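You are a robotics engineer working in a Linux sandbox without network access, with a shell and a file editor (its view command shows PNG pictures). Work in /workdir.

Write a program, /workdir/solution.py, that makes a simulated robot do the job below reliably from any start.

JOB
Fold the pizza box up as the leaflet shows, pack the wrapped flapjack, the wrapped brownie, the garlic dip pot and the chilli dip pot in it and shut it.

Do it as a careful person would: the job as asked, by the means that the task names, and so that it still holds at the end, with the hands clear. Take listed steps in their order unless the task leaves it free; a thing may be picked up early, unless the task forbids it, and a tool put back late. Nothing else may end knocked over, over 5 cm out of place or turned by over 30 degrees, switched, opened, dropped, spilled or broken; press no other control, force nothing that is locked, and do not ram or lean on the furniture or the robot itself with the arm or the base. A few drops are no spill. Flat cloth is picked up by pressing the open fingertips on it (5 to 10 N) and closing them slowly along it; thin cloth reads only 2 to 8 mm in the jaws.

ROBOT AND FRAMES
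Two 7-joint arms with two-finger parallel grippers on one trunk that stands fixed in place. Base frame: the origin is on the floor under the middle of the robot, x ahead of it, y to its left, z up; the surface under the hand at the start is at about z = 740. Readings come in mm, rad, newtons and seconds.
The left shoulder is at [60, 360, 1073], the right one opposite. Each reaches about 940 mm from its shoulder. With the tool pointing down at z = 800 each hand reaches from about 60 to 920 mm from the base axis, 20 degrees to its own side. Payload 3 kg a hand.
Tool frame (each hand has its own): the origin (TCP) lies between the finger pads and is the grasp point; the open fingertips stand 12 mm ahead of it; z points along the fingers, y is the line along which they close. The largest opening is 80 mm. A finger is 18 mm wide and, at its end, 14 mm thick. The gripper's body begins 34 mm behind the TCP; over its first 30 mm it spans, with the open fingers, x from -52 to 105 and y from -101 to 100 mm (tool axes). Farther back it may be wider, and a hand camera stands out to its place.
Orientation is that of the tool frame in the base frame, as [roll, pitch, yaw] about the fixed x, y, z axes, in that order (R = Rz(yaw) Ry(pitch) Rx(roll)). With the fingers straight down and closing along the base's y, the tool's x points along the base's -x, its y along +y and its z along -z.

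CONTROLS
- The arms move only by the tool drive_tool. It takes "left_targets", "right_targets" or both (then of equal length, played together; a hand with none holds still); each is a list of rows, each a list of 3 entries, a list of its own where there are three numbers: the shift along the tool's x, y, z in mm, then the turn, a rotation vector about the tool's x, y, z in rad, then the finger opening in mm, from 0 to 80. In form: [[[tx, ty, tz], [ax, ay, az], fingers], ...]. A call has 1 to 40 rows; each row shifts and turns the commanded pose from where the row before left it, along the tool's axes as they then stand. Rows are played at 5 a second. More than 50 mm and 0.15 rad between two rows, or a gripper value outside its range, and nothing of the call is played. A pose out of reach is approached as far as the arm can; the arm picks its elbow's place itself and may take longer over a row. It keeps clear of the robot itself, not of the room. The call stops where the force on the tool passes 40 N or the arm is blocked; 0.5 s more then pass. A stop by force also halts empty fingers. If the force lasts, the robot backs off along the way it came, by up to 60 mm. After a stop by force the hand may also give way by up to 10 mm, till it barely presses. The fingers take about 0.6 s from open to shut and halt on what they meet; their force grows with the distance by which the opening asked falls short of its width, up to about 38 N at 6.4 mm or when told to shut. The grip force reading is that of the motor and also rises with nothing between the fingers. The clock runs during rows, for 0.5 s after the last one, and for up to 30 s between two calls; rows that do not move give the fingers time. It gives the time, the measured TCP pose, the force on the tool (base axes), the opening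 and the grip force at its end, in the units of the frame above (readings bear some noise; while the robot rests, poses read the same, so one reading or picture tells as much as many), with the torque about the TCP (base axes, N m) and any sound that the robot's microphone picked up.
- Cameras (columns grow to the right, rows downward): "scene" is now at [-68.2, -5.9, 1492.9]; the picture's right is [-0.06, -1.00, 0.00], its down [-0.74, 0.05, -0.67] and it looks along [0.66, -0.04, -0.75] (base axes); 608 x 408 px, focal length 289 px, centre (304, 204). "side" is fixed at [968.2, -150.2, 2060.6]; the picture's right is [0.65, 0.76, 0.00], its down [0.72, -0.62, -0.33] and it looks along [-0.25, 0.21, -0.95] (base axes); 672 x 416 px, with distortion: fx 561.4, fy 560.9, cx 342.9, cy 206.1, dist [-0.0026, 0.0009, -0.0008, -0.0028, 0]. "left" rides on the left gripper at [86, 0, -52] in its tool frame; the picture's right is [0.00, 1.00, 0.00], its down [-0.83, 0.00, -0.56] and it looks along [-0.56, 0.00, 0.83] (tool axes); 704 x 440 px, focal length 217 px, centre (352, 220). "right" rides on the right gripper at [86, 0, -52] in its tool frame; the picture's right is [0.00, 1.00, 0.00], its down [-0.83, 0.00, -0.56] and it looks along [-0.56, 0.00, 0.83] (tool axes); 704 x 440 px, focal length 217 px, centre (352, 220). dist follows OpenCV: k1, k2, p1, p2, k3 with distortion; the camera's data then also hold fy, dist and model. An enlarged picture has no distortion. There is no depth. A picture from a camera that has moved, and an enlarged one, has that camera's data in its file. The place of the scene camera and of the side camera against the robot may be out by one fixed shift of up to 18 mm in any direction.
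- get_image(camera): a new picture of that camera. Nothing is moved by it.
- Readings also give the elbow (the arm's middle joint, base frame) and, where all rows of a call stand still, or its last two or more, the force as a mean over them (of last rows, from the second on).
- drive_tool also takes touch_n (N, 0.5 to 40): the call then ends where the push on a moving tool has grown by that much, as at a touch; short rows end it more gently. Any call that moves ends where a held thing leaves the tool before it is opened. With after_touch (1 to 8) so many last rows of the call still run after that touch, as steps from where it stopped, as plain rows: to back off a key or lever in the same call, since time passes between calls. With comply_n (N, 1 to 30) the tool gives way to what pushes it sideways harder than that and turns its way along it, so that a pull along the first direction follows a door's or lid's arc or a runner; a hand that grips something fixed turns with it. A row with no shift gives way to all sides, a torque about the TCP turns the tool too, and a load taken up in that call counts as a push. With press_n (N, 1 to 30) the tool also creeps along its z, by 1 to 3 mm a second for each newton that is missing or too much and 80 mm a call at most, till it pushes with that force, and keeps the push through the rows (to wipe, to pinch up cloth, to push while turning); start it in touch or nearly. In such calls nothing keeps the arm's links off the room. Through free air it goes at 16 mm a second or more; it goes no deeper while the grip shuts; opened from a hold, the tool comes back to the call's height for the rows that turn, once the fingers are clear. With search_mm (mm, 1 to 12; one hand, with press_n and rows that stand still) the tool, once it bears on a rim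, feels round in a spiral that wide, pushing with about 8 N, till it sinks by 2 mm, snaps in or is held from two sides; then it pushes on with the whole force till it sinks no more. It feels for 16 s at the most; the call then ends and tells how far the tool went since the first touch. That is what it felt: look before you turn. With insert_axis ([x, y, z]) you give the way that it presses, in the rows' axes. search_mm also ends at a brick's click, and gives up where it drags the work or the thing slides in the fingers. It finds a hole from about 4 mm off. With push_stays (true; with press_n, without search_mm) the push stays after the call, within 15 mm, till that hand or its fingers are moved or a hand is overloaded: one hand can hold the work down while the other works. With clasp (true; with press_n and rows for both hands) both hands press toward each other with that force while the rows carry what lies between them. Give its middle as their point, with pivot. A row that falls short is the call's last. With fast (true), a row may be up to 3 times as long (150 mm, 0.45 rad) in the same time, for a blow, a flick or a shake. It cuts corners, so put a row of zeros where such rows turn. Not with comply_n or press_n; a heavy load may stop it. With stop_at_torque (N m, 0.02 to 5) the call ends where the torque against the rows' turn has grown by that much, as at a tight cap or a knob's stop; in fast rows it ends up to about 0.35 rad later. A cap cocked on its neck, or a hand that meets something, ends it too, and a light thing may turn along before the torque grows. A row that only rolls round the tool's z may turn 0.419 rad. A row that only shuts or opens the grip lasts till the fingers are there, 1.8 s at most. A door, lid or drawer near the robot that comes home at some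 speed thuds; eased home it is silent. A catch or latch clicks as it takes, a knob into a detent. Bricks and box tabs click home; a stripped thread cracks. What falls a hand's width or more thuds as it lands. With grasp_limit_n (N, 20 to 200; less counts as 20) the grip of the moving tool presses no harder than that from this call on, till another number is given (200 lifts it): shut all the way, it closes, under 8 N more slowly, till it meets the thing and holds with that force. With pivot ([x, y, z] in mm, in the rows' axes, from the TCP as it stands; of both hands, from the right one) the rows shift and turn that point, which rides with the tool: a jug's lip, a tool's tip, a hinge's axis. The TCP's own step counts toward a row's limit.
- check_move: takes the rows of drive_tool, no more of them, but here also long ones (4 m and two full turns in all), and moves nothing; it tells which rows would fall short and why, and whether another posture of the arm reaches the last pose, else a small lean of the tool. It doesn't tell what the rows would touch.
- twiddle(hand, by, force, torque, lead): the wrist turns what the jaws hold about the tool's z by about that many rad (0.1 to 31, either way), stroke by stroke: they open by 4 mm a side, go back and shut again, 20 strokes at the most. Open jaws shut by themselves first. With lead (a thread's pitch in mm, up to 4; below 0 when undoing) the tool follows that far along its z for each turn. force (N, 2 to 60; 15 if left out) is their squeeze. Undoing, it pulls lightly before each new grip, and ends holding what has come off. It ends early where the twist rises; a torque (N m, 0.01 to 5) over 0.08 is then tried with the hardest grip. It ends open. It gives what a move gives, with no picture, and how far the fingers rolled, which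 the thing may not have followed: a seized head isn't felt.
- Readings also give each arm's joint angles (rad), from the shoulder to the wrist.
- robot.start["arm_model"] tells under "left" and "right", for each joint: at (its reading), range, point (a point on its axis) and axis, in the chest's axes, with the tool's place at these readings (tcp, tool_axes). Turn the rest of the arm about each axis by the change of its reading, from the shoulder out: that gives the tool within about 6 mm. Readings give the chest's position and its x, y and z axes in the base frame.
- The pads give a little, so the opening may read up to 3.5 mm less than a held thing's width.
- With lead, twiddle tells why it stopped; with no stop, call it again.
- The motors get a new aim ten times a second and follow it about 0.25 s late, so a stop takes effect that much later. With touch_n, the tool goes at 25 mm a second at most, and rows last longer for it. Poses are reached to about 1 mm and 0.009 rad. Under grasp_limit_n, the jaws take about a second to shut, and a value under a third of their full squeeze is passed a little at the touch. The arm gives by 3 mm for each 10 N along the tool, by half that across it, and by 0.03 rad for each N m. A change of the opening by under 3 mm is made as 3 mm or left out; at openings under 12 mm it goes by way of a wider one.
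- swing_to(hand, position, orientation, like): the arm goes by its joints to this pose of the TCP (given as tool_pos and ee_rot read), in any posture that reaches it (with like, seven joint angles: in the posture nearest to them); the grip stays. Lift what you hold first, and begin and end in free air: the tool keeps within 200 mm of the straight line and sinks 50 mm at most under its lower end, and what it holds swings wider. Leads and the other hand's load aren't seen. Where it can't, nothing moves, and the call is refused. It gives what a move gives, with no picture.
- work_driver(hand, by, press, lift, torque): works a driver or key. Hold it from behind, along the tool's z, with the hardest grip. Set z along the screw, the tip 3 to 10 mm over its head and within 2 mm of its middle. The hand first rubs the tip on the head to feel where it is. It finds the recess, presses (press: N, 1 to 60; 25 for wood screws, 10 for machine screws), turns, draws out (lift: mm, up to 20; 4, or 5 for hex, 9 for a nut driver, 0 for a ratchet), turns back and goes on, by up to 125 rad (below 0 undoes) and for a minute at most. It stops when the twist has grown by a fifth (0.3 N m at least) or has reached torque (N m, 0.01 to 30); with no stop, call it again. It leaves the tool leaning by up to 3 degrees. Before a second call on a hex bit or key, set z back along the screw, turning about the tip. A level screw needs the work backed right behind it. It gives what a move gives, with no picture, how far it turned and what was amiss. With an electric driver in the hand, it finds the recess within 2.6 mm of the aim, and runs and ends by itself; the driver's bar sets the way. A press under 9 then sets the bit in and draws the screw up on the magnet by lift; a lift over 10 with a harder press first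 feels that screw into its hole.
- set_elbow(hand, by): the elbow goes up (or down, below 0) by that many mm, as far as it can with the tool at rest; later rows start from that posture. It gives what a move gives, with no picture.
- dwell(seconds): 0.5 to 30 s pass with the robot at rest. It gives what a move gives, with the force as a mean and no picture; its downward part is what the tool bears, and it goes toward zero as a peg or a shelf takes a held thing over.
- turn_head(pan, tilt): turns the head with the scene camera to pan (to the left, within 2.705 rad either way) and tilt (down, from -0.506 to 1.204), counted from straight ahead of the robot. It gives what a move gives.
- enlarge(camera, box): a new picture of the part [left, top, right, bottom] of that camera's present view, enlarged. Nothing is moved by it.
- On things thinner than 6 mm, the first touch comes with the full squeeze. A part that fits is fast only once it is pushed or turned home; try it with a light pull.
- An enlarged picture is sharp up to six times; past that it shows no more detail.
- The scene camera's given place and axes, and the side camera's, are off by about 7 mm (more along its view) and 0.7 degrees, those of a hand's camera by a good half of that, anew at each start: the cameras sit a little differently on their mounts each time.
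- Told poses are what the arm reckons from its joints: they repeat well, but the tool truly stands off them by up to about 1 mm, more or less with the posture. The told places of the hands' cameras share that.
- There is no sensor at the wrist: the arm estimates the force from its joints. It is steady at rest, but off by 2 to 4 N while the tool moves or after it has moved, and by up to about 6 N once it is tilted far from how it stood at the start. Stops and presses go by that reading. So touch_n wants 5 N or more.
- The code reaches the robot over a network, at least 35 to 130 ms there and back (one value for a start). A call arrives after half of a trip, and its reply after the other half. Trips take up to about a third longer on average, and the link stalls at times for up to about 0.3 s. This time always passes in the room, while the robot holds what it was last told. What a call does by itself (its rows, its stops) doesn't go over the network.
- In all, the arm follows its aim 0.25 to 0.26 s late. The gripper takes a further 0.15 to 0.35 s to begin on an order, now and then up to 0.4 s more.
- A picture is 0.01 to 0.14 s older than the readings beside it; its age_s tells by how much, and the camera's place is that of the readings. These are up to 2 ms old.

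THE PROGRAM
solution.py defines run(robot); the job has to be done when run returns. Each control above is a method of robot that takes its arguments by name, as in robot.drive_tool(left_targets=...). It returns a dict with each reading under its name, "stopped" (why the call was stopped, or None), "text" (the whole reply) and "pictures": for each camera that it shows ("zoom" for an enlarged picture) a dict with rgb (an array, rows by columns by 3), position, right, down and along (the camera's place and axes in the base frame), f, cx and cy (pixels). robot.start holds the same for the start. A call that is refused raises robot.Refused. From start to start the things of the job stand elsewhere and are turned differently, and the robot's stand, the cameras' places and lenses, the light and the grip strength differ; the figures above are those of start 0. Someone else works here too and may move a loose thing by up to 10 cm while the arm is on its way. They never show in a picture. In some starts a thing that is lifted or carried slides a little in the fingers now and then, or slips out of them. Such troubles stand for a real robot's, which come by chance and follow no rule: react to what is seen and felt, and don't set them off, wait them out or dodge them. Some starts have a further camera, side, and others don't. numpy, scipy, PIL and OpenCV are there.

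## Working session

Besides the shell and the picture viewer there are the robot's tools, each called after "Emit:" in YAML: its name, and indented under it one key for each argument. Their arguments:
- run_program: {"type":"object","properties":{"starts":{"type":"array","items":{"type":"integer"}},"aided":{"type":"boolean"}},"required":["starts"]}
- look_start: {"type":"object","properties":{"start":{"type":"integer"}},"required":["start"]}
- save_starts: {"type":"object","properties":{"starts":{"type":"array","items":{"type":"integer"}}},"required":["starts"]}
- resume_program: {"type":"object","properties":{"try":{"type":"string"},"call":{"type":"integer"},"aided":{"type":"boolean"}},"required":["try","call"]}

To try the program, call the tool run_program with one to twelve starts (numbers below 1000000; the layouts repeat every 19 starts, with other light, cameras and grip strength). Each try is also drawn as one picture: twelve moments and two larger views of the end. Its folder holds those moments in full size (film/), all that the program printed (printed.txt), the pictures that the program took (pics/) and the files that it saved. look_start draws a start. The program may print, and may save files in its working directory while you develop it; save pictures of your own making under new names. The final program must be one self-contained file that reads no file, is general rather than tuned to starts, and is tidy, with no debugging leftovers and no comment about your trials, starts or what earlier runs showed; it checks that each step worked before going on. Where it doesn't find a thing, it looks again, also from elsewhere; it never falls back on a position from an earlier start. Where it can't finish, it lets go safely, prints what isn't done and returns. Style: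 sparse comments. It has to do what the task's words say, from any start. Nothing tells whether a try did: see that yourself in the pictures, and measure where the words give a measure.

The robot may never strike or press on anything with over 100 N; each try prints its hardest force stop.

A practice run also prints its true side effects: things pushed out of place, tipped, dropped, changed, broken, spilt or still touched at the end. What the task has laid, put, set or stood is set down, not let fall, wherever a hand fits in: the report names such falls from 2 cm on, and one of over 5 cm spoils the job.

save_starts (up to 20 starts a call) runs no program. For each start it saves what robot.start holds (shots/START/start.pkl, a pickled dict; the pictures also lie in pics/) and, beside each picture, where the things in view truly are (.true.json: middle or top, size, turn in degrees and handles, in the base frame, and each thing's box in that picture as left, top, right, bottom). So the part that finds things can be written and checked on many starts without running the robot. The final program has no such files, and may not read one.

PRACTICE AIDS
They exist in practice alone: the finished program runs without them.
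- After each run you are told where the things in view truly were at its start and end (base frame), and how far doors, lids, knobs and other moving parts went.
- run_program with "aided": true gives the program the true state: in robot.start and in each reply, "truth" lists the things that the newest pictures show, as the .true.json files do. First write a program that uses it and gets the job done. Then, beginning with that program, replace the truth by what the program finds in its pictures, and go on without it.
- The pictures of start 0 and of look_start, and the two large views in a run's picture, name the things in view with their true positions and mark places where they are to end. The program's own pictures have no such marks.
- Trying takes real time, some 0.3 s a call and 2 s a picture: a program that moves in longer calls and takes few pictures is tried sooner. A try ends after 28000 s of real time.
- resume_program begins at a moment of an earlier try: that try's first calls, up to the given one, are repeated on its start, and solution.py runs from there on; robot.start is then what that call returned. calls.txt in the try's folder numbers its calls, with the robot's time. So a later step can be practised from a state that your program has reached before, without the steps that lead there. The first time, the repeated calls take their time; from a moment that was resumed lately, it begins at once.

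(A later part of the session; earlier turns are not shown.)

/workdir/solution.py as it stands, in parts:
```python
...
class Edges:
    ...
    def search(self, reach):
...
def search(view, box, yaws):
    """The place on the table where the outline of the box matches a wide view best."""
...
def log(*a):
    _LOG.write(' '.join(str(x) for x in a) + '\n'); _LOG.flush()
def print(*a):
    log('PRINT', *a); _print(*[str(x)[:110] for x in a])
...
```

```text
truly, at the start (base frame, mm): pizza box middle [646.0, 158.0, 741.0], turned 83.0 degrees; wrapped flapjack middle [652.0, -120.0, 761.0], turned 83.0 degrees; pizza box inside top [645.0, 158.0, 743.0], turned 83.0 degrees; wrapped brownie middle [576.0, -111.0, 763.0], turned 83.0 degrees; garlic dip pot middle [727.0, -172.0, 765.0], turned 83.0 degrees; chilli dip pot middle [738.0, -89.0, 765.0], turned 83.0 degrees; pizza box right back ear middle [545.0, 282.0, 741.0], turned to 0.0 degrees (shut 90.0, open 0.0); pizza box back wall middle [531.0, 172.0, 741.0], turned to 0.0 degrees (shut 90.0, open 0.0); pizza box right side middle [660.0, 268.0, 741.0], turned to 0.0 degrees (shut 90.0, open 0.0); pizza box right lid wing middle [431.0, 287.0, 741.0], turned to 0.0 degrees (shut 90.0, open 0.0); pizza box lid middle [421.0, 185.0, 741.0], turned to 0.0 degrees (shut 90.0, open 0.0); pizza box left back ear middle [518.0, 62.0, 741.0], turned to 0.0 degrees (shut 90.0, open 0.0); pizza box right front ear middle [776.0, 253.0, 741.0], turned to 0.0 degrees (shut 90.0, open 0.0); pizza box left side middle [633.0, 47.0, 741.0], turned to 0.0 degrees (shut 90.0, open 0.0); pizza box front wall middle [762.0, 143.0, 741.0], turned to -0.0 degrees (shut 90.0, open 0.0); small flame crown middle [565.0, -410.0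, 757.0], turned -90.0 degrees
truly, at the end (base frame, mm): pizza box middle [432.0, 117.0, 741.0], turned 0.0 degrees; wrapped flapjack middle [394.0, 92.0, 754.0], turned 91.0 degrees; pizza box inside top [432.0, 119.0, 743.0], turned 0.0 degrees; wrapped brownie middle [471.0, 160.0, 756.0], turned 90.0 degrees; garlic dip pot middle [396.0, 174.0, 758.0], turned 93.0 degrees; chilli dip pot middle [466.0, 83.0, 758.0], turned 66.0 degrees; pizza box wall top middle [432.0, 23.0, 781.0], turned to 78.2 degrees (shut 90.0, open 0.0); pizza box right back ear middle [500.0, 211.0, 761.0], turned to 89.2 degrees (shut 90.0, open 0.0); pizza box right front ear middle [500.0, 24.0, 761.0], turned to 89.5 degrees (shut 90.0, open 0.0); pizza box lid flap middle [432.0, 32.0, 765.0], turned to 86.0 degrees (shut 90.0, open 0.0); pizza box back wall middle [431.0, 215.0, 761.0], turned to 86.8 degrees (shut 90.0, open 0.0); pizza box inner wall middle [432.0, 27.0, 763.0], turned to 100.5 degrees (shut 90.0, open 0.0); pizza box front wall middle [432.0, 20.0, 761.0], turned to 89.4 degrees (shut 90.0, open 0.0); pizza box lid middle [432.0, 124.0, 780.0], turned to 93.3 degrees (shut 90.0, open 0.0); pizza box right lid wing middle [516.0, 122.0, 766.0], turned to 98.1 degrees (shut 90.0, open 0.0); pizza box right side middle [523.0, 118.0, 761.0], turned to 89.5 degrees (shut 90.0, open 0.0)
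truly, parts that move: pizza box right back ear turns from 90 (shut) to 0 (open) degrees: 0 at the start, -54.3 to 155 on the way, 89.2 at the end; pizza box back wall turns from 90 (shut) to 0 (open) degrees: 0 at the start, -2.6 to 90.7 on the way, 86.8 at the end; pizza box right side turns from 90 (shut) to 0 (open) degrees: 0 at the start, 0 to 153.2 on the way, 89.5 at the end; pizza box right lid wing turns from 90 (shut) to 0 (open) degrees: 0 at the start, 0 to 172 on the way, 98.1 at the end; pizza box lid turns from 90 (shut) to 0 (open) degrees: 0 at the start, -1.8 to 93.3 on the way, 93.3 at the end; pizza box left back ear turns from 90 (shut) to 0 (open) degrees: 0 at the start, -66.5 to 156.8 on the way, 89.3 at the end; pizza box right front ear turns from 90 (shut) to 0 (open) degrees: 0 at the start, -54.4 to 153.3 on the way, 89.5 at the end; pizza box left side turns from 90 (shut) to 0 (open) degrees: 0 at the start, 0 to 156.9 on the way, 90.5 at the end
The box is folded, packed and shut.

start 140: the program ran to its end; ended at 707 s after 459 calls; force stops 0; side effects: none; picture: runs/098_start140/film.png
truly, at the start (base frame, mm): pizza box middle [605.0, 203.0, 741.0], turned 90.0 degrees; wrapped flapjack middle [553.0, -177.0, 761.0], turned -30.0 degrees; pizza box inside top [603.0, 203.0, 743.0], turned 90.0 degrees; wrapped brownie middle [591.0, -110.0, 763.0], turned -30.0 degrees; garlic dip pot middle [476.0, -226.0, 765.0], turned -30.0 degrees; chilli dip pot middle [549.0, -268.0, 765.0], turned -30.0 degrees; small flame crown middle [515.0, -410.0, 757.0], turned -90.0 degrees; burner cap middle [595.0, -410.0, 748.0], turned -90.0 degrees; pizza box right side middle [604.0, 314.0, 741.0], turned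 to 0.0 degrees (shut 90.0, open 0.0); green board middle [552.0, -178.0, 745.0], turned -30.0 degrees; burner head middle [550.0, -520.0, 765.0], turned -90.0 degrees; pizza box right front ear middle [722.0, 314.0, 741.0], turned to 0.0 degrees (shut 90.0, open 0.0); pizza box right back ear middle [489.0, 313.0, 741.0], turned to 0.0 degrees (shut 90.0, open 0.0); pizza box front wall middle [721.0, 203.0, 741.0], turned to -0.0 degrees (shut 90.0, open 0.0); pizza box back wall middle [488.0, 202.0, 741.0], turned to 0.0 degrees (shut 90.0, open 0.0); pizza box wall top middle [744.0, 203.0, 741.0], turned to 0.0 degrees (shut 90.0, open 0.0)
truly, at the end (base frame, mm): pizza box middle [450.0, 103.0, 741.0], turned 6.0 degrees; wrapped flapjack middle [415.0, 75.0, 754.0], turned -84.0 degrees; pizza box inside top [450.0, 105.0, 743.0], turned 6.0 degrees; wrapped brownie middle [486.0, 150.0, 756.0], turned -83.0 degrees; garlic dip pot middle [409.0, 156.0, 758.0], turned -34.0 degrees; chilli dip pot middle [486.0, 75.0, 758.0], turned -41.0 degrees; pizza box wall top middle [460.0, 10.0, 781.0], turned to 77.9 degrees (shut 90.0, open 0.0); pizza box right back ear middle [509.0, 203.0, 761.0], turned to 89.3 degrees (shut 90.0, open 0.0); pizza box lid flap middle [459.0, 18.0, 764.0], turned to 85.8 degrees (shut 90.0, open 0.0); pizza box inner wall middle [460.0, 14.0, 763.0], turned to 100.8 degrees (shut 90.0, open 0.0); pizza box front wall middle [461.0, 7.0, 761.0], turned to 89.4 degrees (shut 90.0, open 0.0); pizza box right front ear middle [527.0, 17.0, 761.0], turned to 89.5 degrees (shut 90.0, open 0.0); pizza box back wall middle [440.0, 200.0, 761.0], turned to 86.8 degrees (shut 90.0, open 0.0); pizza box lid middle [450.0, 110.0, 780.0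], turned to 93.6 degrees (shut 90.0, open 0.0); pizza box left front ear middle [393.0, 3.0, 761.0], turned to 89.5 degrees (shut 90.0, open 0.0); pizza box right lid wing middle [534.0, 117.0, 765.0], turned to 98.3 degrees (shut 90.0, open 0.0)
truly, parts that move: pizza box right side turns from 90 (shut) to 0 (open) degrees: 0 at the start, 0 to 157.7 on the way, 89.8 at the end; pizza box right front ear turns from 90 (shut) to 0 (open) degrees: 0 at the start, -69 to 155.7 on the way, 89.5 at the end; pizza box right back ear turns from 90 (shut) to 0 (open) degrees: 0 at the start, -69.6 to 154.9 on the way, 89.3 at the end; pizza box front wall turns from 90 (shut) to 0 (open) degrees: -0 at the start, -0 to 91.6 on the way, 89.4 at the end; pizza box back wall turns from 90 (shut) to 0 (open) degrees: 0 at the start, -2.4 to 90.7 on the way, 86.8 at the end; pizza box wall top turns from 90 (shut) to 0 (open) degrees: 0 at the start, 0 to 97.7 on the way, 77.9 at the end; pizza box left back ear turns from 90 (shut) to 0 (open) degrees: 0 at the start, -68.2 to 156.1 on the way, 89.3 at the end; pizza box right lid wing turns from 90 (shut) to 0 (open) degrees: 0 at the start, 0 to 172 on the way, 98.3 at the end
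The box is folded, packed and shut.

start 141: the program ran to its end; ended at 696 s after 451 calls; force stops 0; side effects: none; picture: runs/098_start141/film.png
truly, at the start (base frame, mm): pizza box middle [590.0, 200.0, 741.0], turned 71.0 degrees; wrapped flapjack middle [526.0, -119.0, 761.0], turned 99.0 degrees; pizza box inside top [588.0, 201.0, 743.0], turned 71.0 degrees; wrapped brownie middle [450.0, -131.0, 763.0], turned 99.0 degrees; garlic dip pot middle [613.0, -147.0, 765.0], turned 99.0 degrees; chilli dip pot middle [599.0, -64.0, 765.0], turned 99.0 degrees; pizza box right side middle [627.0, 305.0, 741.0], turned to 0.0 degrees (shut 90.0, open 0.0); pizza box right back ear middle [517.0, 343.0, 741.0], turned to 0.0 degrees (shut 90.0, open 0.0); pizza box back wall middle [480.0, 239.0, 741.0], turned to 0.0 degrees (shut 90.0, open 0.0); pizza box right front ear middle [737.0, 266.0, 741.0], turned to 0.0 degrees (shut 90.0, open 0.0); pizza box front wall middle [700.0, 162.0, 741.0], turned to -0.0 degrees (shut 90.0, open 0.0); pizza box wall top middle [721.0, 154.0, 741.0], turned to 0.0 degrees (shut 90.0, open 0.0); green board middle [527.0, -119.0, 745.0], turned 99.0 degrees; pizza box left side middle [553.0, 95.0, 741.0], turned to 0.0 degrees (shut 90.0, open 0.0); pizza box inner wall middle [742.0, 147.0, 741.0], turned to 0.0 degrees (shut 90.0, open 0.0); pizza box left back ear middle [444.0, 134.0, 741.0], turned to 0.0 degrees (shut 90.0, open 0.0)
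truly, at the end (base frame, mm): pizza box middle [446.0, 114.0, 741.0], turned 5.0 degrees; wrapped flapjack middle [410.0, 87.0, 754.0], turned 96.0 degrees; pizza box inside top [446.0, 116.0, 743.0], turned 5.0 degrees; wrapped brownie middle [482.0, 160.0, 756.0], turned 95.0 degrees; garlic dip pot middle [405.0, 169.0, 758.0], turned 115.0 degrees; chilli dip pot middle [481.0, 85.0, 758.0], turned 89.0 degrees; pizza box wall top middle [455.0, 21.0, 781.0], turned to 79.1 degrees (shut 90.0, open 0.0); pizza box right back ear middle [506.0, 214.0, 761.0], turned to 89.3 degrees (shut 90.0, open 0.0); pizza box right front ear middle [522.0, 28.0, 761.0], turned to 89.5 degrees (shut 90.0, open 0.0); pizza box lid flap middle [454.0, 29.0, 764.0], turned to 85.7 degrees (shut 90.0, open 0.0); pizza box inner wall middle [454.0, 25.0, 763.0], turned to 99.7 degrees (shut 90.0, open 0.0); pizza box front wall middle [455.0, 18.0, 761.0], turned to 89.3 degrees (shut 90.0, open 0.0); pizza box back wall middle [437.0, 212.0, 761.0], turned to 86.8 degrees (shut 90.0, open 0.0); pizza box lid middle [445.0, 121.0, 780.0], turned to 93.6 degrees (shut 90.0, open 0.0); pizza box left front ear middle [388.0, 15.0, 761.0], turned to 89.5 degrees (shut 90.0, open 0.0); pizza box right lid wing middle [530.0, 127.0, 765.0], turned to 97.9 degrees (shut 90.0, open 0.0)
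truly, parts that move: pizza box right side turns from 90 (shut) to 0 (open) degrees: 0 at the start, 0 to 158.5 on the way, 89.7 at the end; pizza box right back ear turns from 90 (shut) to 0 (open) degrees: 0 at the start, -72.4 to 157.2 on the way, 89.3 at the end; pizza box back wall turns from 90 (shut) to 0 (open) degrees: 0 at the start, -2.5 to 90.7 on the way, 86.8 at the end; pizza box right front ear turns from 90 (shut) to 0 (open) degrees: 0 at the start, -67.6 to 154.5 on the way, 89.5 at the end; pizza box front wall turns from 90 (shut) to 0 (open) degrees: -0 at the start, -0 to 91.6 on the way, 89.3 at the end; pizza box wall top turns from 90 (shut) to 0 (open) degrees: 0 at the start, 0 to 98.4 on the way, 79.1 at the end; pizza box left side turns from 90 (shut) to 0 (open) degrees: 0 at the start, 0 to 157.6 on the way, 90 at the end; pizza box inner wall turns from 90 (shut) to 0 (open) degrees: 0 at the start, 0 to 105.3 on the way, 99.7 at the end
The box is folded, packed and shut.
```

```bash
cd /workdir; ./build; cp solution.py keep_098.py; cat > y7.py <<'E'
import glob,re,sys,collections
for d in sorted(glob.glob(f'runs/{sys.argv[1]}_*')):
    step=None; cnt=collections.Counter(); o=[]; ag=1; gl=1; err=0; fmax=0
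    for l in open(d+'/log.txt'):
        if l.startswith('####'): step=l[5:].split(' @')[0]
        if '== survey' in l:
            a=[float(x) for x in re.findall(r'\[([\d., ]+)\](?= \w|  |\s*$)',l)[-1].split(',')] if re.findall(r'\] \[([\d., ]+)\]',l) else []
            a=[float(x) for x in re.findall(r'\] \[([\d., ]+)\]',l)[-1].split(',')]
            ag=min(ag,a[-1]); e=[abs(float(x)) for x in re.search(r'err \[([^]]*)\]',l)[1].split()]; err=max(err,*e[:2])
            if len(a)>1: o.append(f'{step}: fits {a}')
            cs=re.findall(r' (\w+) (-?\d+)/(-?[\d.]+)',l)
            if cs: cnt[step]+=1
            for c,g,t in cs:
                if abs(float(g)-float(t))>9: o.append(f'{c} {g}/{t}')
        if '== glance' in l: gl=min(gl,*[float(x) for x in re.findall(r'\] \[([\d., ]+)\]',l)[-1].split(',')])
        if l.startswith('PRINT') and 'folded' not in l: o.append(l[6:60].strip())
    print(d[5:],f'survey>={ag} glance>={gl} err<={err}',{k:v for k,v in cnt.items() if v>1},o)
E
python3 y7.py 098
```

```text
098_start123 survey>=0.96 glance>=0.86 err<=1.0 {'left wing in': 2} ['Bw 32/87.3', 'left wing in: fits [0.13, 0.19, 0.57, 0.19, 0.98]']
098_start131 survey>=0.94 glance>=0.89 err<=1.3 {} []
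098_start132 survey>=0.94 glance>=0.94 err<=1.7 {} []
098_start134 survey>=0.94 glance>=0.94 err<=1.6 {} []
098_start135 survey>=0.95 glance>=0.94 err<=1.4 {} []
098_start136 survey>=0.94 glance>=0.91 err<=1.7 {} []
098_start137 survey>=0.95 glance>=0.93 err<=1.1 {} ['moving the box: stopped in row 26 (right hand): the fo', 'Rw 88/98.3']
098_start138 survey>=0.83 glance>=0.9 err<=1.7 {} ['Fl 53/63.7', 'lid shut: fits [0.89, 0.88, 0.88, 0.89, 0.88, 0.79, 0.83]']
098_start139 survey>=0.95 glance>=0.89 err<=2.0 {} []
098_start140 survey>=0.94 glance>=0.94 err<=1.8 {} []
098_start141 survey>=0.94 glance>=0.91 err<=1.2 {} []
098_start28 survey>=0.95 glance>=0.9 err<=0.9 {} ['Bw 32/86.7']
```

View /workdir/runs/098_start123/film.png

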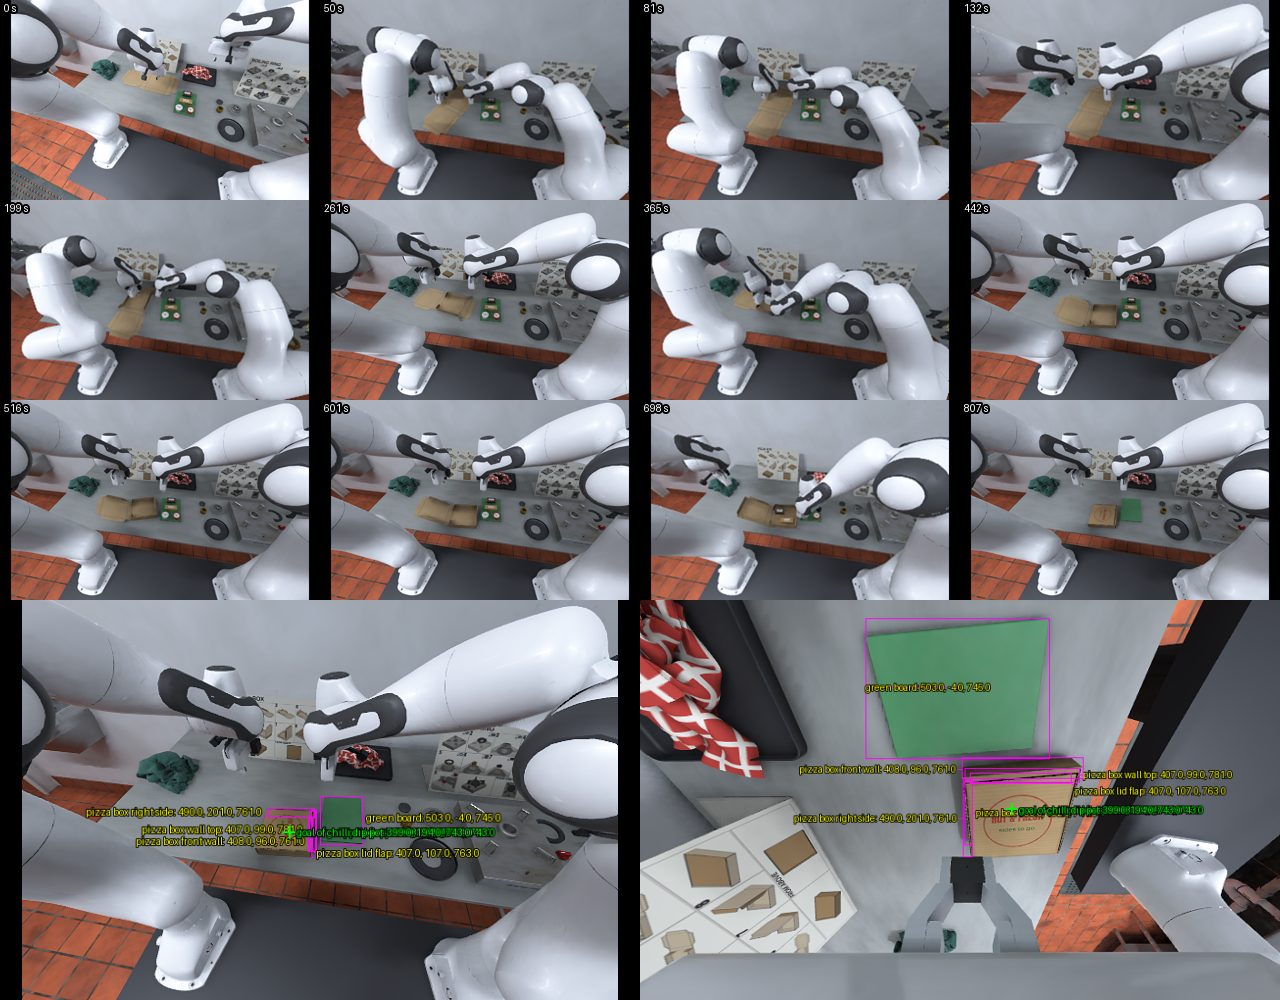

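```bash
cd /workdir; W=170 ./R 098_start123 '#### right wing' '#### flap' | grep -v 'travel\|untwist' ; W=220 ./S 098_start138 '== survey' | tail -3
```

```text
#### right wing in @269 t=441.5
 == glance @272 err [0.9 0.4 0.3] [0.9] 
[273 450] approach:809<fold_wing:1155 l[49 343 155]F[0 1 0]o50 r[98 153 182]F[-1 1 1]o80 
[274 451] fold_wing:1156 l[49 276 113]F[1 3 -1]o50 
[275 453] pinch:812<fold_wing:1157 l[49 275 113]F[1 3 -1]o3g24 
[276 454] fold_wing:1158 l[49 239 158]F[1 2 -2]o3g24 Bw=46.3
[277 455] fold_wing:1159 r[86 212 130]F[-1 -1 0]o80 
[278 456] fold_wing:1160 r[77 209 130]F[6 0 -2]o80 box=[396 191 742 6 1] Rw=2.9
[279 460] fold_wing:1161 (lF[-4 5 -3]) r[28 195 144]F[3 -6 4]o80 box=[383 191 746 4 3] Bw=43.8 Lid=3.4 Rw=144.5
[280 461] fold_wing:1164 r[26 200 140]F[2 -7 5]o80 box=[385 192 746 5 3] Rw=161.1
[281 462] fold_wing:1164 (lF[0 7 -5]) r[26 203 138]F[-1 -9 8]o79 box=[387 193 746 5 3] Bw=41.6 Lid=6.2 Rw=168.7
[282 463] fold_wing:1164 (lF[1 10 -7]) r[27 205 137]F[-3 -12 10]o78 box=[389 193 746 5 3] Bw=40.0 Lid=8.0 Rw=172.0
[283 465] wait:139<fold_wing:1167 (lF[1 10 -6]) (rF[-3 -12 9]) 
[284 467] fold_wing:1168 r[63 145 188]F[-1 1 -2]o80 box=[386 191 746 4 3] Bw=44.6 Lid=2.9 Rw=97.0
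[285 470] fold_wing:1169 l[49 344 156]F[1 0 -1]o50 box=[384 193 741 3 0] Bw=31.8 Lid=-1.1
 == survey @292 [384.3 193.1 3.7] err [0.3 0.1 0.7] [0.97] Rw 96/96.9 
#### left wing in @292 t=476.6
 == glance @295 err [0.3 0.1 0.7] [0.9] 
[296 485] approach:809<fold_wing:1155 l[-50 345 149]F[2 1 0]o50 r[-98 153 182]F[0 -1 -1]o80 
[297 486] fold_wing:1156 l[-50 275 108]F[2 2 -1]o50 
[298 488] pinch:812<fold_wing:1157 l[-50 276 108]F[2 2 -1]o3g24 
[299 489] fold_wing:1158 l[-50 237 156]F[1 0 -2]o3g24 box=[386 194 742 4 0] Bw=46.6 Lid=1.4
[300 490] fold_wing:1159 r[-85 212 129]F[0 -1 1]o80 
[301 492] fold_wing:1160 r[-75 210 130]F[-2 1 0]o80 
[302 496] fold_wing:1161 r[-25 198 142]F[-1 1 0]o80 box=[467 203 758 13 10] Bw=43.1 Lw=3.4 Fl=2.9
[303 496] fold_wing:1164 r[-24 202 139]F[-1 -2 2]o80 Lw=-1.1
[304 498] fold_wing:1164 (lF[1 6 -5]) r[-24 204 138]F[-1 -5 5]o79 Bw=41.2 Lw=-5.1 Lid=3.5
[305 498] fold_wing:1164 (lF[2 8 -6]) r[-24 206 137]F[-2 -7 6]o79 Lw=-7.9
[306 500] fold_wing:1164 (lF[2 11 -8]) r[-23 208 136]F[-2 -11 8]o79 box=[466 203 760 12 12] Bw=38.7 Lid=6.7
[307 500] fold_wing:1164 (lF[2 14 -9]) r[-23 209 136]F[-2 -14 10]o79 box=[464 202 762 11 13]
[308 502] wait:139<fold_wing:1167 (lF[2 14 -9]) (rF[-2 -14 10]) 
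[309 504] fold_wing:1168 r[-62 146 189]F[-1 1 -2]o80 box=[467 203 758 13 10] Bw=42.4 Lw=-1.1 Lid=2.6
[310 508] fold_wing:1169 l[-49 344 149]F[-1 1 -1]o50 box=[469 210 741 17 0] Bw=30.5 Lid=-1.9
 == survey @317 [468.8 210.4 16.9] err [-0.2 0.4 -0.1] [0.13, 0.19, 0.57, 0.19, 0.98] Lw -0/-1.1 
 == move to [400 190 5] margin [-63.4] -> [-4.] edge 244.0
 == glance @319 err [-0.2 0.4 -0.1] [0.99] 
[320 530] approach:809<carry:866 l[2 -92 15]F[0 0 1]o36 
[321 532] pinch:812<carry:867 l[2 -92 15]F[1 0 1]o10g23 
[322 535] lead:850<carry:868 l[-89 -90 16]F[0 2 -1]o10g24 box=[399 191 742 5 0]
[323 536] carry:869<settle:838 l[1 -92 16]F[0 2 -1]o36 
 == survey @327 [399. 190.8 5.5] err [-0. -0.2 0.5] [0.99] 
 == glance @330 err [-0. -0.2 0.5] [0.87] 
[331 548] approach:809<fold_wing:1155 l[-50 350 138]F[-1 1 1]o50 r[-98 153 183]F[-1 0 0]o80 
[332 549] fold_wing:1156 l[-49 280 100]F[1 2 0]o50 
[333 551] pinch:812<fold_wing:1157 l[-49 280 100]F[1 2 0]o3g24 
[334 552] fold_wing:1158 l[-48 237 156]F[1 1 0]o3g24 box=[401 191 742 6 0] Bw=45.8 Lid=2.0 Fl=0.8
[335 554] fold_wing:1159 r[-86 212 129]F[-3 0 -2]o80 
[336 555] fold_wing:1160 r[-75 211 131]F[-3 1 -3]o80 
[337 559] fold_wing:1161 (lF[6 5 -2]) r[-25 197 146]F[-4 -6 5]o80 box=[423 197 746 8 3] Bw=43.1 Lw=141.7 Lid=4.8
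[338 560] fold_wing:1164 (lF[4 5 -2]) r[-23 201 143]F[-2 -5 5]o80 box=[421 196 746 8 3] Lw=158.2
[339 561] fold_wing:1164 (lF[3 7 -4]) r[-22 203 140]F[-1 -7 6]o79 Lw=166.7
[340 562] fold_wing:1164 (lF[2 9 -5]) r[-22 206 139]F[0 -10 8]o79 Bw=40.3 Lw=170.9 Lid=7.9
[341 563] fold_wing:1164 (lF[2 12 -6]) r[-22 207 138]F[0 -13 9]o79 box=[419 197 747 7 3] Bw=38.6 Lid=9.9
[342 564] wait:139<fold_wing:1167 (lF[2 12 -6]) (rF[0 -14 10]) 
[343 567] fold_wing:1168 r[-64 147 189]F[-2 0 -2]o80 box=[419 194 745 8 2] Bw=44.4 Lw=98.5 Lid=3.3
[344 570] fold_wing:1169 l[-49 351 138]F[1 0 -1]o50 box=[420 196 741 9 0] Bw=30.1 Lid=-1.4
 == survey @351 [420.2 196.4 9.2] err [0.2 0.4 0.2] [0.98] Lw 94/98.4 
#### flap in @351 t=577.8
 == survey @307 [419.6 154.1 1.] err [0.6 0.1 -0.] [0.97] Lw 94/99.0 
 == survey @322 [418.8 153.6 1.1] err [0.8 -0.4 0.1] [0.95] Fl 53/63.7 
 == survey @450 [418.4 155.2 1.] err [0.4 0.2 0.] [0.89, 0.88, 0.88, 0.89, 0.88, 0.79, 0.83] Bw 86/86.8 Lid 91/93.4 
```

```bash
cd /workdir; cmp solution.py keep_098.py && grep -c "truth\|open(" solution.py; python3 -m pyflakes solution.py 2>&1 | head
```

```text
0
python3.13: No module named pyflakes
```

Emit:
run_program:
  starts: [142,143,144,145,146,147,148,149,150,151,153,154]

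```text
start 142: the program ran to its end; ended at 736 s after 478 calls; force stops 0; side effects: none; picture: runs/099_start142/film.png
truly, at the start (base frame, mm): pizza box middle [658.0, 279.0, 741.0], turned 1.0 degrees; wrapped flapjack middle [504.0, -4.0, 761.0], turned -86.0 degrees; pizza box inside top [658.0, 280.0, 743.0], turned 1.0 degrees; wrapped brownie middle [581.0, 1.0, 763.0], turned -86.0 degrees; garlic dip pot middle [421.0, 32.0, 765.0], turned -86.0 degrees; chilli dip pot middle [426.0, -51.0, 765.0], turned -86.0 degrees; green board middle [503.0, -4.0, 745.0], turned -86.0 degrees; small flame crown middle [515.0, -260.0, 757.0], turned -90.0 degrees; burner cap middle [595.0, -260.0, 748.0], turned -90.0 degrees; pizza box left side middle [547.0, 277.0, 741.0], turned to 0.0 degrees (shut 90.0, open 0.0); pizza box left front ear middle [549.0, 160.0, 741.0], turned to 0.0 degrees (shut 90.0, open 0.0); pizza box inner wall middle [660.0, 117.0, 741.0], turned to 0.0 degrees (shut 90.0, open 0.0); pizza box left back ear middle [546.0, 393.0, 741.0], turned to 0.0 degrees (shut 90.0, open 0.0); pizza box wall top middle [660.0, 140.0, 741.0], turned to 0.0 degrees (shut 90.0, open 0.0); drip dish middle [375.0, -335.0, 749.0], turned -90.0 degrees; pizza box front wall middle [659.0, 162.0, 741.0], turned to -0.0 degrees (shut 90.0, open 0.0)
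truly, at the end (base frame, mm): pizza box middle [398.0, 187.0, 741.0], turned 5.0 degrees; wrapped flapjack middle [360.0, 158.0, 754.0], turned -85.0 degrees; pizza box inside top [398.0, 189.0, 743.0], turned 5.0 degrees; wrapped brownie middle [432.0, 231.0, 756.0], turned -85.0 degrees; garlic dip pot middle [356.0, 241.0, 758.0], turned -71.0 degrees; chilli dip pot middle [433.0, 155.0, 758.0], turned -97.0 degrees; pizza box wall top middle [406.0, 94.0, 781.0], turned to 80.3 degrees (shut 90.0, open 0.0); pizza box right front ear middle [473.0, 100.0, 761.0], turned to 89.5 degrees (shut 90.0, open 0.0); pizza box right back ear middle [458.0, 286.0, 761.0], turned to 89.3 degrees (shut 90.0, open 0.0); pizza box front wall middle [406.0, 91.0, 761.0], turned to 89.3 degrees (shut 90.0, open 0.0); pizza box inner wall middle [406.0, 98.0, 763.0], turned to 98.5 degrees (shut 90.0, open 0.0); pizza box lid flap middle [405.0, 102.0, 763.0], turned to 85.6 degrees (shut 90.0, open 0.0); green board middle [503.0, -4.0, 745.0], turned -86.0 degrees; pizza box back wall middle [389.0, 284.0, 761.0], turned to 86.8 degrees (shut 90.0, open 0.0); pizza box right lid wing middle [482.0, 199.0, 765.0], turned to 99.0 degrees (shut 90.0, open 0.0); pizza box right side middle [489.0, 195.0, 761.0], turned to 89.8 degrees (shut 90.0, open 0.0)
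truly, parts that move: pizza box left side turns from 90 (shut) to 0 (open) degrees: 0 at the start, 0 to 152.4 on the way, 90 at the end; pizza box left front ear turns from 90 (shut) to 0 (open) degrees: 0 at the start, -51.1 to 157 on the way, 89.5 at the end; pizza box inner wall turns from 90 (shut) to 0 (open) degrees: 0 at the start, 0 to 108.1 on the way, 98.5 at the end; pizza box left back ear turns from 90 (shut) to 0 (open) degrees: 0 at the start, -51 to 161.8 on the way, 89.3 at the end; pizza box wall top turns from 90 (shut) to 0 (open) degrees: 0 at the start, 0 to 97.5 on the way, 80.3 at the end; pizza box front wall turns from 90 (shut) to 0 (open) degrees: -0 at the start, -0 to 91.7 on the way, 89.3 at the end; pizza box back wall turns from 90 (shut) to 0 (open) degrees: 0 at the start, -2.3 to 90.7 on the way, 86.8 at the end; pizza box left lid wing turns from 90 (shut) to 0 (open) degrees: 0 at the start, 0 to 170.8 on the way, 96.8 at the end
The box is folded, packed and shut.

start 143: the program ran to its end; ended at 726 s after 483 calls; force stops 0; side effects: none; picture: runs/099_start143/film.png
truly, at the start (base frame, mm): pizza box middle [668.0, 189.0, 741.0], turned -5.0 degrees; wrapped flapjack middle [629.0, -196.0, 761.0], turned 132.0 degrees; pizza box inside top [668.0, 191.0, 743.0], turned -5.0 degrees; wrapped brownie middle [572.0, -248.0, 763.0], turned 132.0 degrees; garlic dip pot middle [717.0, -173.0, 765.0], turned 132.0 degrees; chilli dip pot middle [661.0, -111.0, 765.0], turned 132.0 degrees; green board middle [630.0, -196.0, 745.0], turned 132.0 degrees; small flame crown middle [565.0, -410.0, 757.0], turned -90.0 degrees; pizza box left side middle [557.0, 199.0, 741.0], turned to 0.0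 degrees (shut 90.0, open 0.0); pizza box left back ear middle [568.0, 314.0, 741.0], turned to 0.0 degrees (shut 90.0, open 0.0); pizza box back wall middle [678.0, 305.0, 741.0], turned to 0.0 degrees (shut 90.0, open 0.0); burner cap middle [645.0, -410.0, 748.0], turned -90.0 degrees; pizza box inner wall middle [655.0, 28.0, 741.0], turned to 0.0 degrees (shut 90.0, open 0.0); pizza box left front ear middle [548.0, 82.0, 741.0], turned to 0.0 degrees (shut 90.0, open 0.0); pizza box front wall middle [658.0, 73.0, 741.0], turned to -0.0 degrees (shut 90.0, open 0.0); pizza box right side middle [779.0, 180.0, 741.0], turned to 0.0 degrees (shut 90.0, open 0.0)
truly, at the end (base frame, mm): pizza box middle [469.0, 89.0, 741.0], turned 4.0 degrees; wrapped flapjack middle [433.0, 63.0, 754.0], turned 94.0 degrees; pizza box inside top [469.0, 90.0, 743.0], turned 4.0 degrees; wrapped brownie middle [506.0, 134.0, 756.0], turned 95.0 degrees; garlic dip pot middle [431.0, 142.0, 758.0], turned 146.0 degrees; chilli dip pot middle [506.0, 57.0, 758.0], turned 120.0 degrees; pizza box wall top middle [476.0, -5.0, 781.0], turned to 80.0 degrees (shut 90.0, open 0.0); pizza box lid flap middle [475.0, 4.0, 764.0], turned to 85.8 degrees (shut 90.0, open 0.0); pizza box right back ear middle [531.0, 187.0, 761.0], turned to 89.3 degrees (shut 90.0, open 0.0); pizza box front wall middle [476.0, -8.0, 761.0], turned to 89.3 degrees (shut 90.0, open 0.0); pizza box inner wall middle [476.0, -1.0, 763.0], turned to 98.8 degrees (shut 90.0, open 0.0); pizza box back wall middle [461.0, 186.0, 761.0], turned to 86.8 degrees (shut 90.0, open 0.0); pizza box right front ear middle [543.0, 1.0, 761.0], turned to 89.5 degrees (shut 90.0, open 0.0); pizza box lid middle [468.0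, 96.0, 780.0], turned to 93.6 degrees (shut 90.0, open 0.0); pizza box left front ear middle [409.0, -10.0, 761.0], turned to 89.5 degrees (shut 90.0, open 0.0); pizza box left back ear middle [393.0, 176.0, 761.0], turned to 89.3 degrees (shut 90.0, open 0.0)
truly, parts that move: pizza box left side turns from 90 (shut) to 0 (open) degrees: 0 at the start, 0 to 157 on the way, 90.1 at the end; pizza box left back ear turns from 90 (shut) to 0 (open) degrees: 0 at the start, -67.1 to 155.2 on the way, 89.3 at the end; pizza box back wall turns from 90 (shut) to 0 (open) degrees: 0 at the start, -2.3 to 90.6 on the way, 86.8 at the end; pizza box inner wall turns from 90 (shut) to 0 (open) degrees: 0 at the start, 0 to 109.1 on the way, 98.8 at the end; pizza box left front ear turns from 90 (shut) to 0 (open) degrees: 0 at the start, -67.1 to 157 on the way, 89.5 at the end; pizza box front wall turns from 90 (shut) to 0 (open) degrees: -0 at the start, -0 to 91.5 on the way, 89.3 at the end; pizza box right side turns from 90 (shut) to 0 (open) degrees: 0 at the start, 0 to 158.5 on the way, 89.8 at the end; pizza box left lid wing turns from 90 (shut) to 0 (open) degrees: 0 at the start, 0 to 172 on the way, 96.8 at the end
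The box is folded, packed and shut.

start 144: the program ran to its end; ended at 712 s after 470 calls; force stops 1, the hardest at 40 N; side effects: none; picture: runs/099_start144/film.png
truly, at the start (base frame, mm): pizza box middle [623.0, 152.0, 741.0], turned -11.0 degrees; wrapped flapjack middle [496.0, -184.0, 761.0], turned -83.0 degrees; pizza box inside top [624.0, 154.0, 743.0], turned -11.0 degrees; wrapped brownie middle [572.0, -175.0, 763.0], turned -83.0 degrees; garlic dip pot middle [410.0, -152.0, 765.0], turned -83.0 degrees; chilli dip pot middle [420.0, -235.0, 765.0], turned -83.0 degrees; pizza box left side middle [514.0, 174.0, 741.0], turned to 0.0 degrees (shut 90.0, open 0.0); pizza box left back ear middle [537.0, 287.0, 741.0], turned to 0.0 degrees (shut 90.0, open 0.0); pizza box back wall middle [646.0, 266.0, 741.0], turned to 0.0 degrees (shut 90.0, open 0.0); pizza box left front ear middle [492.0, 59.0, 741.0], turned to 0.0 degrees (shut 90.0, open 0.0); pizza box left lid wing middle [569.0, 398.0, 741.0], turned to 0.0 degrees (shut 90.0, open 0.0); green board middle [495.0, -184.0, 745.0], turned -83.0 degrees; pizza box front wall middle [601.0, 38.0, 741.0], turned to -0.0 degrees (shut 90.0, open 0.0); pizza box lid middle [668.0, 375.0, 741.0], turned to 0.0 degrees (shut 90.0, open 0.0); pizza box right side middle [732.0, 130.0, 741.0], turned to 0.0 degrees (shut 90.0, open 0.0); pizza box right back ear middle [755.0, 244.0, 741.0], turned to 0.0 degrees (shut 90.0, open 0.0)
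truly, at the end (base frame, mm): pizza box middle [485.0, 88.0, 741.0], turned 9.0 degrees; wrapped flapjack middle [451.0, 59.0, 754.0], turned -81.0 degrees; pizza box inside top [485.0, 90.0, 743.0], turned 9.0 degrees; wrapped brownie middle [519.0, 135.0, 756.0], turned -81.0 degrees; garlic dip pot middle [440.0, 138.0, 758.0], turned -64.0 degrees; chilli dip pot middle [524.0, 59.0, 758.0], turned -90.0 degrees; pizza box wall top middle [499.0, -4.0, 781.0], turned to 80.3 degrees (shut 90.0, open 0.0); pizza box front wall middle [499.0, -7.0, 761.0], turned to 89.3 degrees (shut 90.0, open 0.0); pizza box lid flap middle [498.0, 4.0, 764.0], turned to 85.7 degrees (shut 90.0, open 0.0); pizza box inner wall middle [498.0, 0.0, 763.0], turned to 98.5 degrees (shut 90.0, open 0.0); pizza box back wall middle [470.0, 185.0, 761.0], turned to 86.8 degrees (shut 90.0, open 0.0); pizza box right back ear middle [540.0, 191.0, 761.0], turned to 89.3 degrees (shut 90.0, open 0.0); pizza box left front ear middle [432.0, -14.0, 761.0], turned to 89.5 degrees (shut 90.0, open 0.0); pizza box right front ear middle [566.0, 6.0, 761.0], turned to 89.5 degrees (shut 90.0, open 0.0); pizza box lid middle [484.0, 95.0, 780.0], turned to 93.7 degrees (shut 90.0, open 0.0); pizza box left back ear middle [403.0, 171.0, 761.0], turned to 89.3 degrees (shut 90.0, open 0.0)
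truly, parts that move: pizza box left side turns from 90 (shut) to 0 (open) degrees: 0 at the start, 0 to 157.5 on the way, 90.1 at the end; pizza box left back ear turns from 90 (shut) to 0 (open) degrees: 0 at the start, -69 to 154.7 on the way, 89.3 at the end; pizza box back wall turns from 90 (shut) to 0 (open) degrees: 0 at the start, -3.3 to 90.7 on the way, 86.8 at the end; pizza box left front ear turns from 90 (shut) to 0 (open) degrees: 0 at the start, -68.1 to 158.3 on the way, 89.5 at the end; pizza box left lid wing turns from 90 (shut) to 0 (open) degrees: 0 at the start, 0 to 171 on the way, 95.7 at the end; pizza box front wall turns from 90 (shut) to 0 (open) degrees: -0 at the start, -0 to 91.6 on the way, 89.3 at the end; pizza box lid turns from 90 (shut) to 0 (open) degrees: 0 at the start, -2 to 93.7 on the way, 93.7 at the end; pizza box right side turns from 90 (shut) to 0 (open) degrees: 0 at the start, 0 to 157 on the way, 89.7 at the end
front wall up: stopped in row 4 (left hand): the force on the tool passed its limit at 40 N (the readings are from after the stop); the commanded pose is now the measured one
The box is folded, packed and shut.

start 145: the program ran to its end; ended at 726 s after 473 calls; force stops 0; side effects: none; picture: runs/099_start145/film.png
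truly, at the start (base frame, mm): pizza box middle [573.0, 243.0, 741.0], turned 15.0 degrees; wrapped flapjack middle [528.0, -156.0, 761.0], turned 125.0 degrees; pizza box inside top [573.0, 245.0, 743.0], turned 15.0 degrees; wrapped brownie middle [464.0, -200.0, 763.0], turned 125.0 degrees; garlic dip pot middle [618.0, -145.0, 765.0], turned 125.0 degrees; chilli dip pot middle [570.0, -76.0, 765.0], turned 125.0 degrees; burner cap middle [595.0, -360.0, 748.0], turned -90.0 degrees; pizza box back wall middle [544.0, 356.0, 741.0], turned to -0.0 degrees (shut 90.0, open 0.0); green board middle [529.0, -156.0, 745.0], turned 125.0 degrees; pizza box left back ear middle [437.0, 327.0, 741.0], turned to 0.0 degrees (shut 90.0, open 0.0); pizza box left side middle [466.0, 215.0, 741.0], turned to 0.0 degrees (shut 90.0, open 0.0); small flame crown middle [515.0, -360.0, 757.0], turned -90.0 degrees; pizza box right back ear middle [651.0, 383.0, 741.0], turned to 0.0 degrees (shut 90.0, open 0.0); pizza box right side middle [681.0, 271.0, 741.0], turned to 0.0 degrees (shut 90.0, open 0.0); pizza box lid middle [515.0, 463.0, 741.0], turned to 0.0 degrees (shut 90.0, open 0.0); pizza box left lid wing middle [416.0, 440.0, 741.0], turned to 0.0 degrees (shut 90.0, open 0.0)
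truly, at the end (base frame, mm): pizza box middle [443.0, 115.0, 741.0], turned 5.0 degrees; wrapped flapjack middle [407.0, 88.0, 754.0], turned 96.0 degrees; pizza box inside top [443.0, 117.0, 743.0], turned 5.0 degrees; wrapped brownie middle [479.0, 161.0, 756.0], turned 95.0 degrees; garlic dip pot middle [403.0, 169.0, 758.0], turned 141.0 degrees; chilli dip pot middle [478.0, 84.0, 758.0], turned 115.0 degrees; pizza box wall top middle [451.0, 22.0, 781.0], turned to 80.0 degrees (shut 90.0, open 0.0); pizza box right front ear middle [519.0, 28.0, 761.0], turned to 89.5 degrees (shut 90.0, open 0.0); pizza box right back ear middle [504.0, 215.0, 761.0], turned to 89.2 degrees (shut 90.0, open 0.0); pizza box front wall middle [452.0, 19.0, 761.0], turned to 89.3 degrees (shut 90.0, open 0.0); pizza box lid flap middle [451.0, 30.0, 764.0], turned to 85.7 degrees (shut 90.0, open 0.0); pizza box inner wall middle [451.0, 26.0, 763.0], turned to 98.7 degrees (shut 90.0, open 0.0); pizza box back wall middle [434.0, 213.0, 761.0], turned to 86.8 degrees (shut 90.0, open 0.0); pizza box lid middle [442.0, 122.0, 780.0], turned to 93.7 degrees (shut 90.0, open 0.0); pizza box left front ear middle [384.0, 16.0, 761.0], turned to 89.5 degrees (shut 90.0, open 0.0); pizza box right lid wing middle [528.0, 128.0, 765.0], turned to 94.4 degrees (shut 90.0, open 0.0)
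truly, parts that move: pizza box back wall turns from 90 (shut) to 0 (open) degrees: -0 at the start, -2.3 to 90.7 on the way, 86.8 at the end; pizza box left back ear turns from 90 (shut) to 0 (open) degrees: 0 at the start, -56.3 to 155.4 on the way, 89.3 at the end; pizza box left side turns from 90 (shut) to 0 (open) degrees: 0 at the start, 0 to 153.7 on the way, 90.1 at the end; pizza box right back ear turns from 90 (shut) to 0 (open) degrees: 0 at the start, -71.5 to 154.1 on the way, 89.2 at the end; pizza box right side turns from 90 (shut) to 0 (open) degrees: 0 at the start, 0 to 158.3 on the way, 89.3 at the end; pizza box lid turns from 90 (shut) to 0 (open) degrees: 0 at the start, -1.7 to 93.7 on the way, 93.7 at the end; pizza box left lid wing turns from 90 (shut) to 0 (open) degrees: 0 at the start, 0 to 171.8 on the way, 96.2 at the end; pizza box left front ear turns from 90 (shut) to 0 (open) degrees: 0 at the start, -56.4 to 159 on the way, 89.5 at the end
The box is folded, packed and shut.

start 146: the program ran to its end; ended at 772 s after 511 calls; force stops 1, the hardest at 40 N; side effects: none; picture: runs/099_start146/film.png
truly, at the start (base frame, mm): pizza box middle [570.0, 190.0, 741.0], turned 60.0 degrees; wrapped flapjack middle [517.0, -103.0, 761.0], turned -93.0 degrees; pizza box inside top [569.0, 191.0, 743.0], turned 60.0 degrees; wrapped brownie middle [594.0, -107.0, 763.0], turned -93.0 degrees; garlic dip pot middle [439.0, -56.0, 765.0], turned -93.0 degrees; chilli dip pot middle [434.0, -140.0, 765.0], turned -93.0 degrees; pizza box right side middle [627.0, 286.0, 741.0], turned to 0.0 degrees (shut 90.0, open 0.0); pizza box back wall middle [470.0, 249.0, 741.0], turned to 0.0 degrees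 (shut 90.0, open 0.0); pizza box left side middle [514.0, 94.0, 741.0], turned to 0.0 degrees (shut 90.0, open 0.0); pizza box front wall middle [671.0, 132.0, 741.0], turned to -0.0 degrees (shut 90.0, open 0.0); pizza box wall top middle [690.0, 120.0, 741.0], turned to 0.0 degrees (shut 90.0, open 0.0); burner cap middle [595.0, -360.0, 748.0], turned -90.0 degrees; pizza box right back ear middle [527.0, 344.0, 741.0], turned to 0.0 degrees (shut 90.0, open 0.0); pizza box left back ear middle [415.0, 153.0, 741.0], turned to 0.0 degrees (shut 90.0, open 0.0); pizza box right front ear middle [728.0, 227.0, 741.0], turned to 0.0 degrees (shut 90.0, open 0.0); pizza box inner wall middle [710.0, 109.0, 741.0], turned to 0.0 degrees (shut 90.0, open 0.0)
truly, at the end (base frame, mm): pizza box middle [413.0, 142.0, 741.0], turned 1.0 degrees; wrapped flapjack middle [376.0, 117.0, 754.0], turned -89.0 degrees; pizza box inside top [413.0, 144.0, 743.0], turned 1.0 degrees; wrapped brownie middle [453.0, 185.0, 756.0], turned -89.0 degrees; garlic dip pot middle [377.0, 200.0, 758.0], turned -83.0 degrees; chilli dip pot middle [449.0, 109.0, 758.0], turned -108.0 degrees; pizza box wall top middle [415.0, 49.0, 781.0], turned to 78.4 degrees (shut 90.0, open 0.0); pizza box right back ear middle [481.0, 237.0, 761.0], turned to 89.3 degrees (shut 90.0, open 0.0); pizza box right front ear middle [482.0, 50.0, 761.0], turned to 89.5 degrees (shut 90.0, open 0.0); pizza box lid flap middle [415.0, 57.0, 766.0], turned to 86.2 degrees (shut 90.0, open 0.0); pizza box back wall middle [412.0, 240.0, 761.0], turned to 86.8 degrees (shut 90.0, open 0.0); pizza box inner wall middle [415.0, 53.0, 763.0], turned to 100.3 degrees (shut 90.0, open 0.0); pizza box front wall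 middle [415.0, 45.0, 761.0], turned to 89.4 degrees (shut 90.0, open 0.0); pizza box right lid wing middle [498.0, 148.0, 766.0], turned to 97.4 degrees (shut 90.0, open 0.0); pizza box lid middle [413.0, 149.0, 781.0], turned to 93.1 degrees (shut 90.0, open 0.0); pizza box right side middle [505.0, 144.0, 761.0], turned to 90.1 degrees (shut 90.0, open 0.0)
truly, parts that move: pizza box right side turns from 90 (shut) to 0 (open) degrees: 0 at the start, 0 to 156.5 on the way, 90.1 at the end; pizza box back wall turns from 90 (shut) to 0 (open) degrees: 0 at the start, -2.3 to 90.7 on the way, 86.8 at the end; pizza box left side turns from 90 (shut) to 0 (open) degrees: 0 at the start, 0 to 157.7 on the way, 89.4 at the end; pizza box front wall turns from 90 (shut) to 0 (open) degrees: -0 at the start, -0 to 91.4 on the way, 89.4 at the end; pizza box wall top turns from 90 (shut) to 0 (open) degrees: 0 at the start, 0 to 97.8 on the way, 78.4 at the end; pizza box right back ear turns from 90 (shut) to 0 (open) degrees: 0 at the start, -65.2 to 154.1 on the way, 89.3 at the end; pizza box left back ear turns from 90 (shut) to 0 (open) degrees: 0 at the start, -69.5 to 155.5 on the way, 89.2 at the end; pizza box right front ear turns from 90 (shut) to 0 (open) degrees: 0 at the start, -65.2 to 154.3 on the way, 89.5 at the end
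front wall rolled over: stopped in row 2 (left hand): the force on the tool passed its limit at 40 N (the readings are from after the stop); the commanded pose is now the measured one
The box is folded, packed and shut.

start 147: the program ran to its end; ended at 691 s after 449 calls; force stops 0; side effects: none; picture: runs/099_start147/film.png
truly, at the start (base frame, mm): pizza box middle [621.0, 213.0, 741.0], turned 128.0 degrees; wrapped flapjack middle [616.0, -192.0, 761.0], turned 4.0 degrees; pizza box inside top [619.0, 212.0, 743.0], turned 128.0 degrees; wrapped brownie middle [611.0, -115.0, 763.0], turned 4.0 degrees; garlic dip pot middle [580.0, -276.0, 765.0], turned 4.0 degrees; chilli dip pot middle [664.0, -270.0, 765.0], turned 4.0 degrees; small flame crown middle [565.0, -410.0, 757.0], turned -90.0 degrees; pizza box left side middle [690.0, 126.0, 741.0], turned to 0.0 degrees (shut 90.0, open 0.0); pizza box back wall middle [530.0, 141.0, 741.0], turned to 0.0 degrees (shut 90.0, open 0.0); pizza box front wall middle [712.0, 285.0, 741.0], turned to -0.0 degrees (shut 90.0, open 0.0); pizza box right side middle [552.0, 300.0, 741.0], turned to 0.0 degrees (shut 90.0, open 0.0); burner cap middle [645.0, -410.0, 748.0], turned -90.0 degrees; pizza box left back ear middle [599.0, 54.0, 741.0], turned to 0.0 degrees (shut 90.0, open 0.0); pizza box wall top middle [730.0, 300.0, 741.0], turned to 0.0 degrees (shut 90.0, open 0.0); green board middle [617.0, -193.0, 745.0], turned 4.0 degrees; pizza box left front ear middle [782.0, 199.0, 741.0], turned to 0.0 degrees (shut 90.0, open 0.0)
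truly, at the end (base frame, mm): pizza box middle [478.0, 72.0, 741.0], turned 5.0 degrees; wrapped flapjack middle [442.0, 43.0, 754.0], turned 95.0 degrees; pizza box inside top [478.0, 73.0, 743.0], turned 5.0 degrees; wrapped brownie middle [514.0, 114.0, 756.0], turned 95.0 degrees; garlic dip pot middle [437.0, 126.0, 758.0], turned 25.0 degrees; chilli dip pot middle [515.0, 41.0, 758.0], turned -6.0 degrees; pizza box wall top middle [487.0, -22.0, 781.0], turned to 79.7 degrees (shut 90.0, open 0.0); pizza box lid flap middle [486.0, -13.0, 764.0], turned to 85.8 degrees (shut 90.0, open 0.0); pizza box inner wall middle [486.0, -18.0, 763.0], turned to 99.1 degrees (shut 90.0, open 0.0); pizza box front wall middle [487.0, -25.0, 761.0], turned to 89.3 degrees (shut 90.0, open 0.0); pizza box back wall middle [469.0, 169.0, 761.0], turned to 86.8 degrees (shut 90.0, open 0.0); pizza box right back ear middle [538.0, 171.0, 761.0], turned to 89.2 degrees (shut 90.0, open 0.0); pizza box right front ear middle [554.0, -15.0, 761.0], turned to 89.5 degrees (shut 90.0, open 0.0); pizza box left front ear middle [420.0, -28.0, 761.0], turned to 89.5 degrees (shut 90.0, open 0.0); pizza box lid middle [477.0, 79.0, 780.0], turned to 93.5 degrees (shut 90.0, open 0.0); pizza box left back ear middle [401.0, 158.0, 761.0], turned to 89.3 degrees (shut 90.0, open 0.0)
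truly, parts that move: pizza box left side turns from 90 (shut) to 0 (open) degrees: 0 at the start, 0 to 158.1 on the way, 90.2 at the end; pizza box back wall turns from 90 (shut) to 0 (open) degrees: 0 at the start, -2.2 to 90.7 on the way, 86.8 at the end; pizza box front wall turns from 90 (shut) to 0 (open) degrees: -0 at the start, -0 to 91.6 on the way, 89.3 at the end; pizza box right side turns from 90 (shut) to 0 (open) degrees: 0 at the start, 0 to 158.4 on the way, 89.7 at the end; pizza box left back ear turns from 90 (shut) to 0 (open) degrees: 0 at the start, -70.8 to 156.1 on the way, 89.3 at the end; pizza box wall top turns from 90 (shut) to 0 (open) degrees: 0 at the start, 0 to 98.3 on the way, 79.7 at the end; pizza box left front ear turns from 90 (shut) to 0 (open) degrees: 0 at the start, -68.4 to 159.5 on the way, 89.5 at the end; pizza box left lid wing turns from 90 (shut) to 0 (open) degrees: 0 at the start, 0 to 172 on the way, 97.2 at the end
The box is folded, packed and shut.

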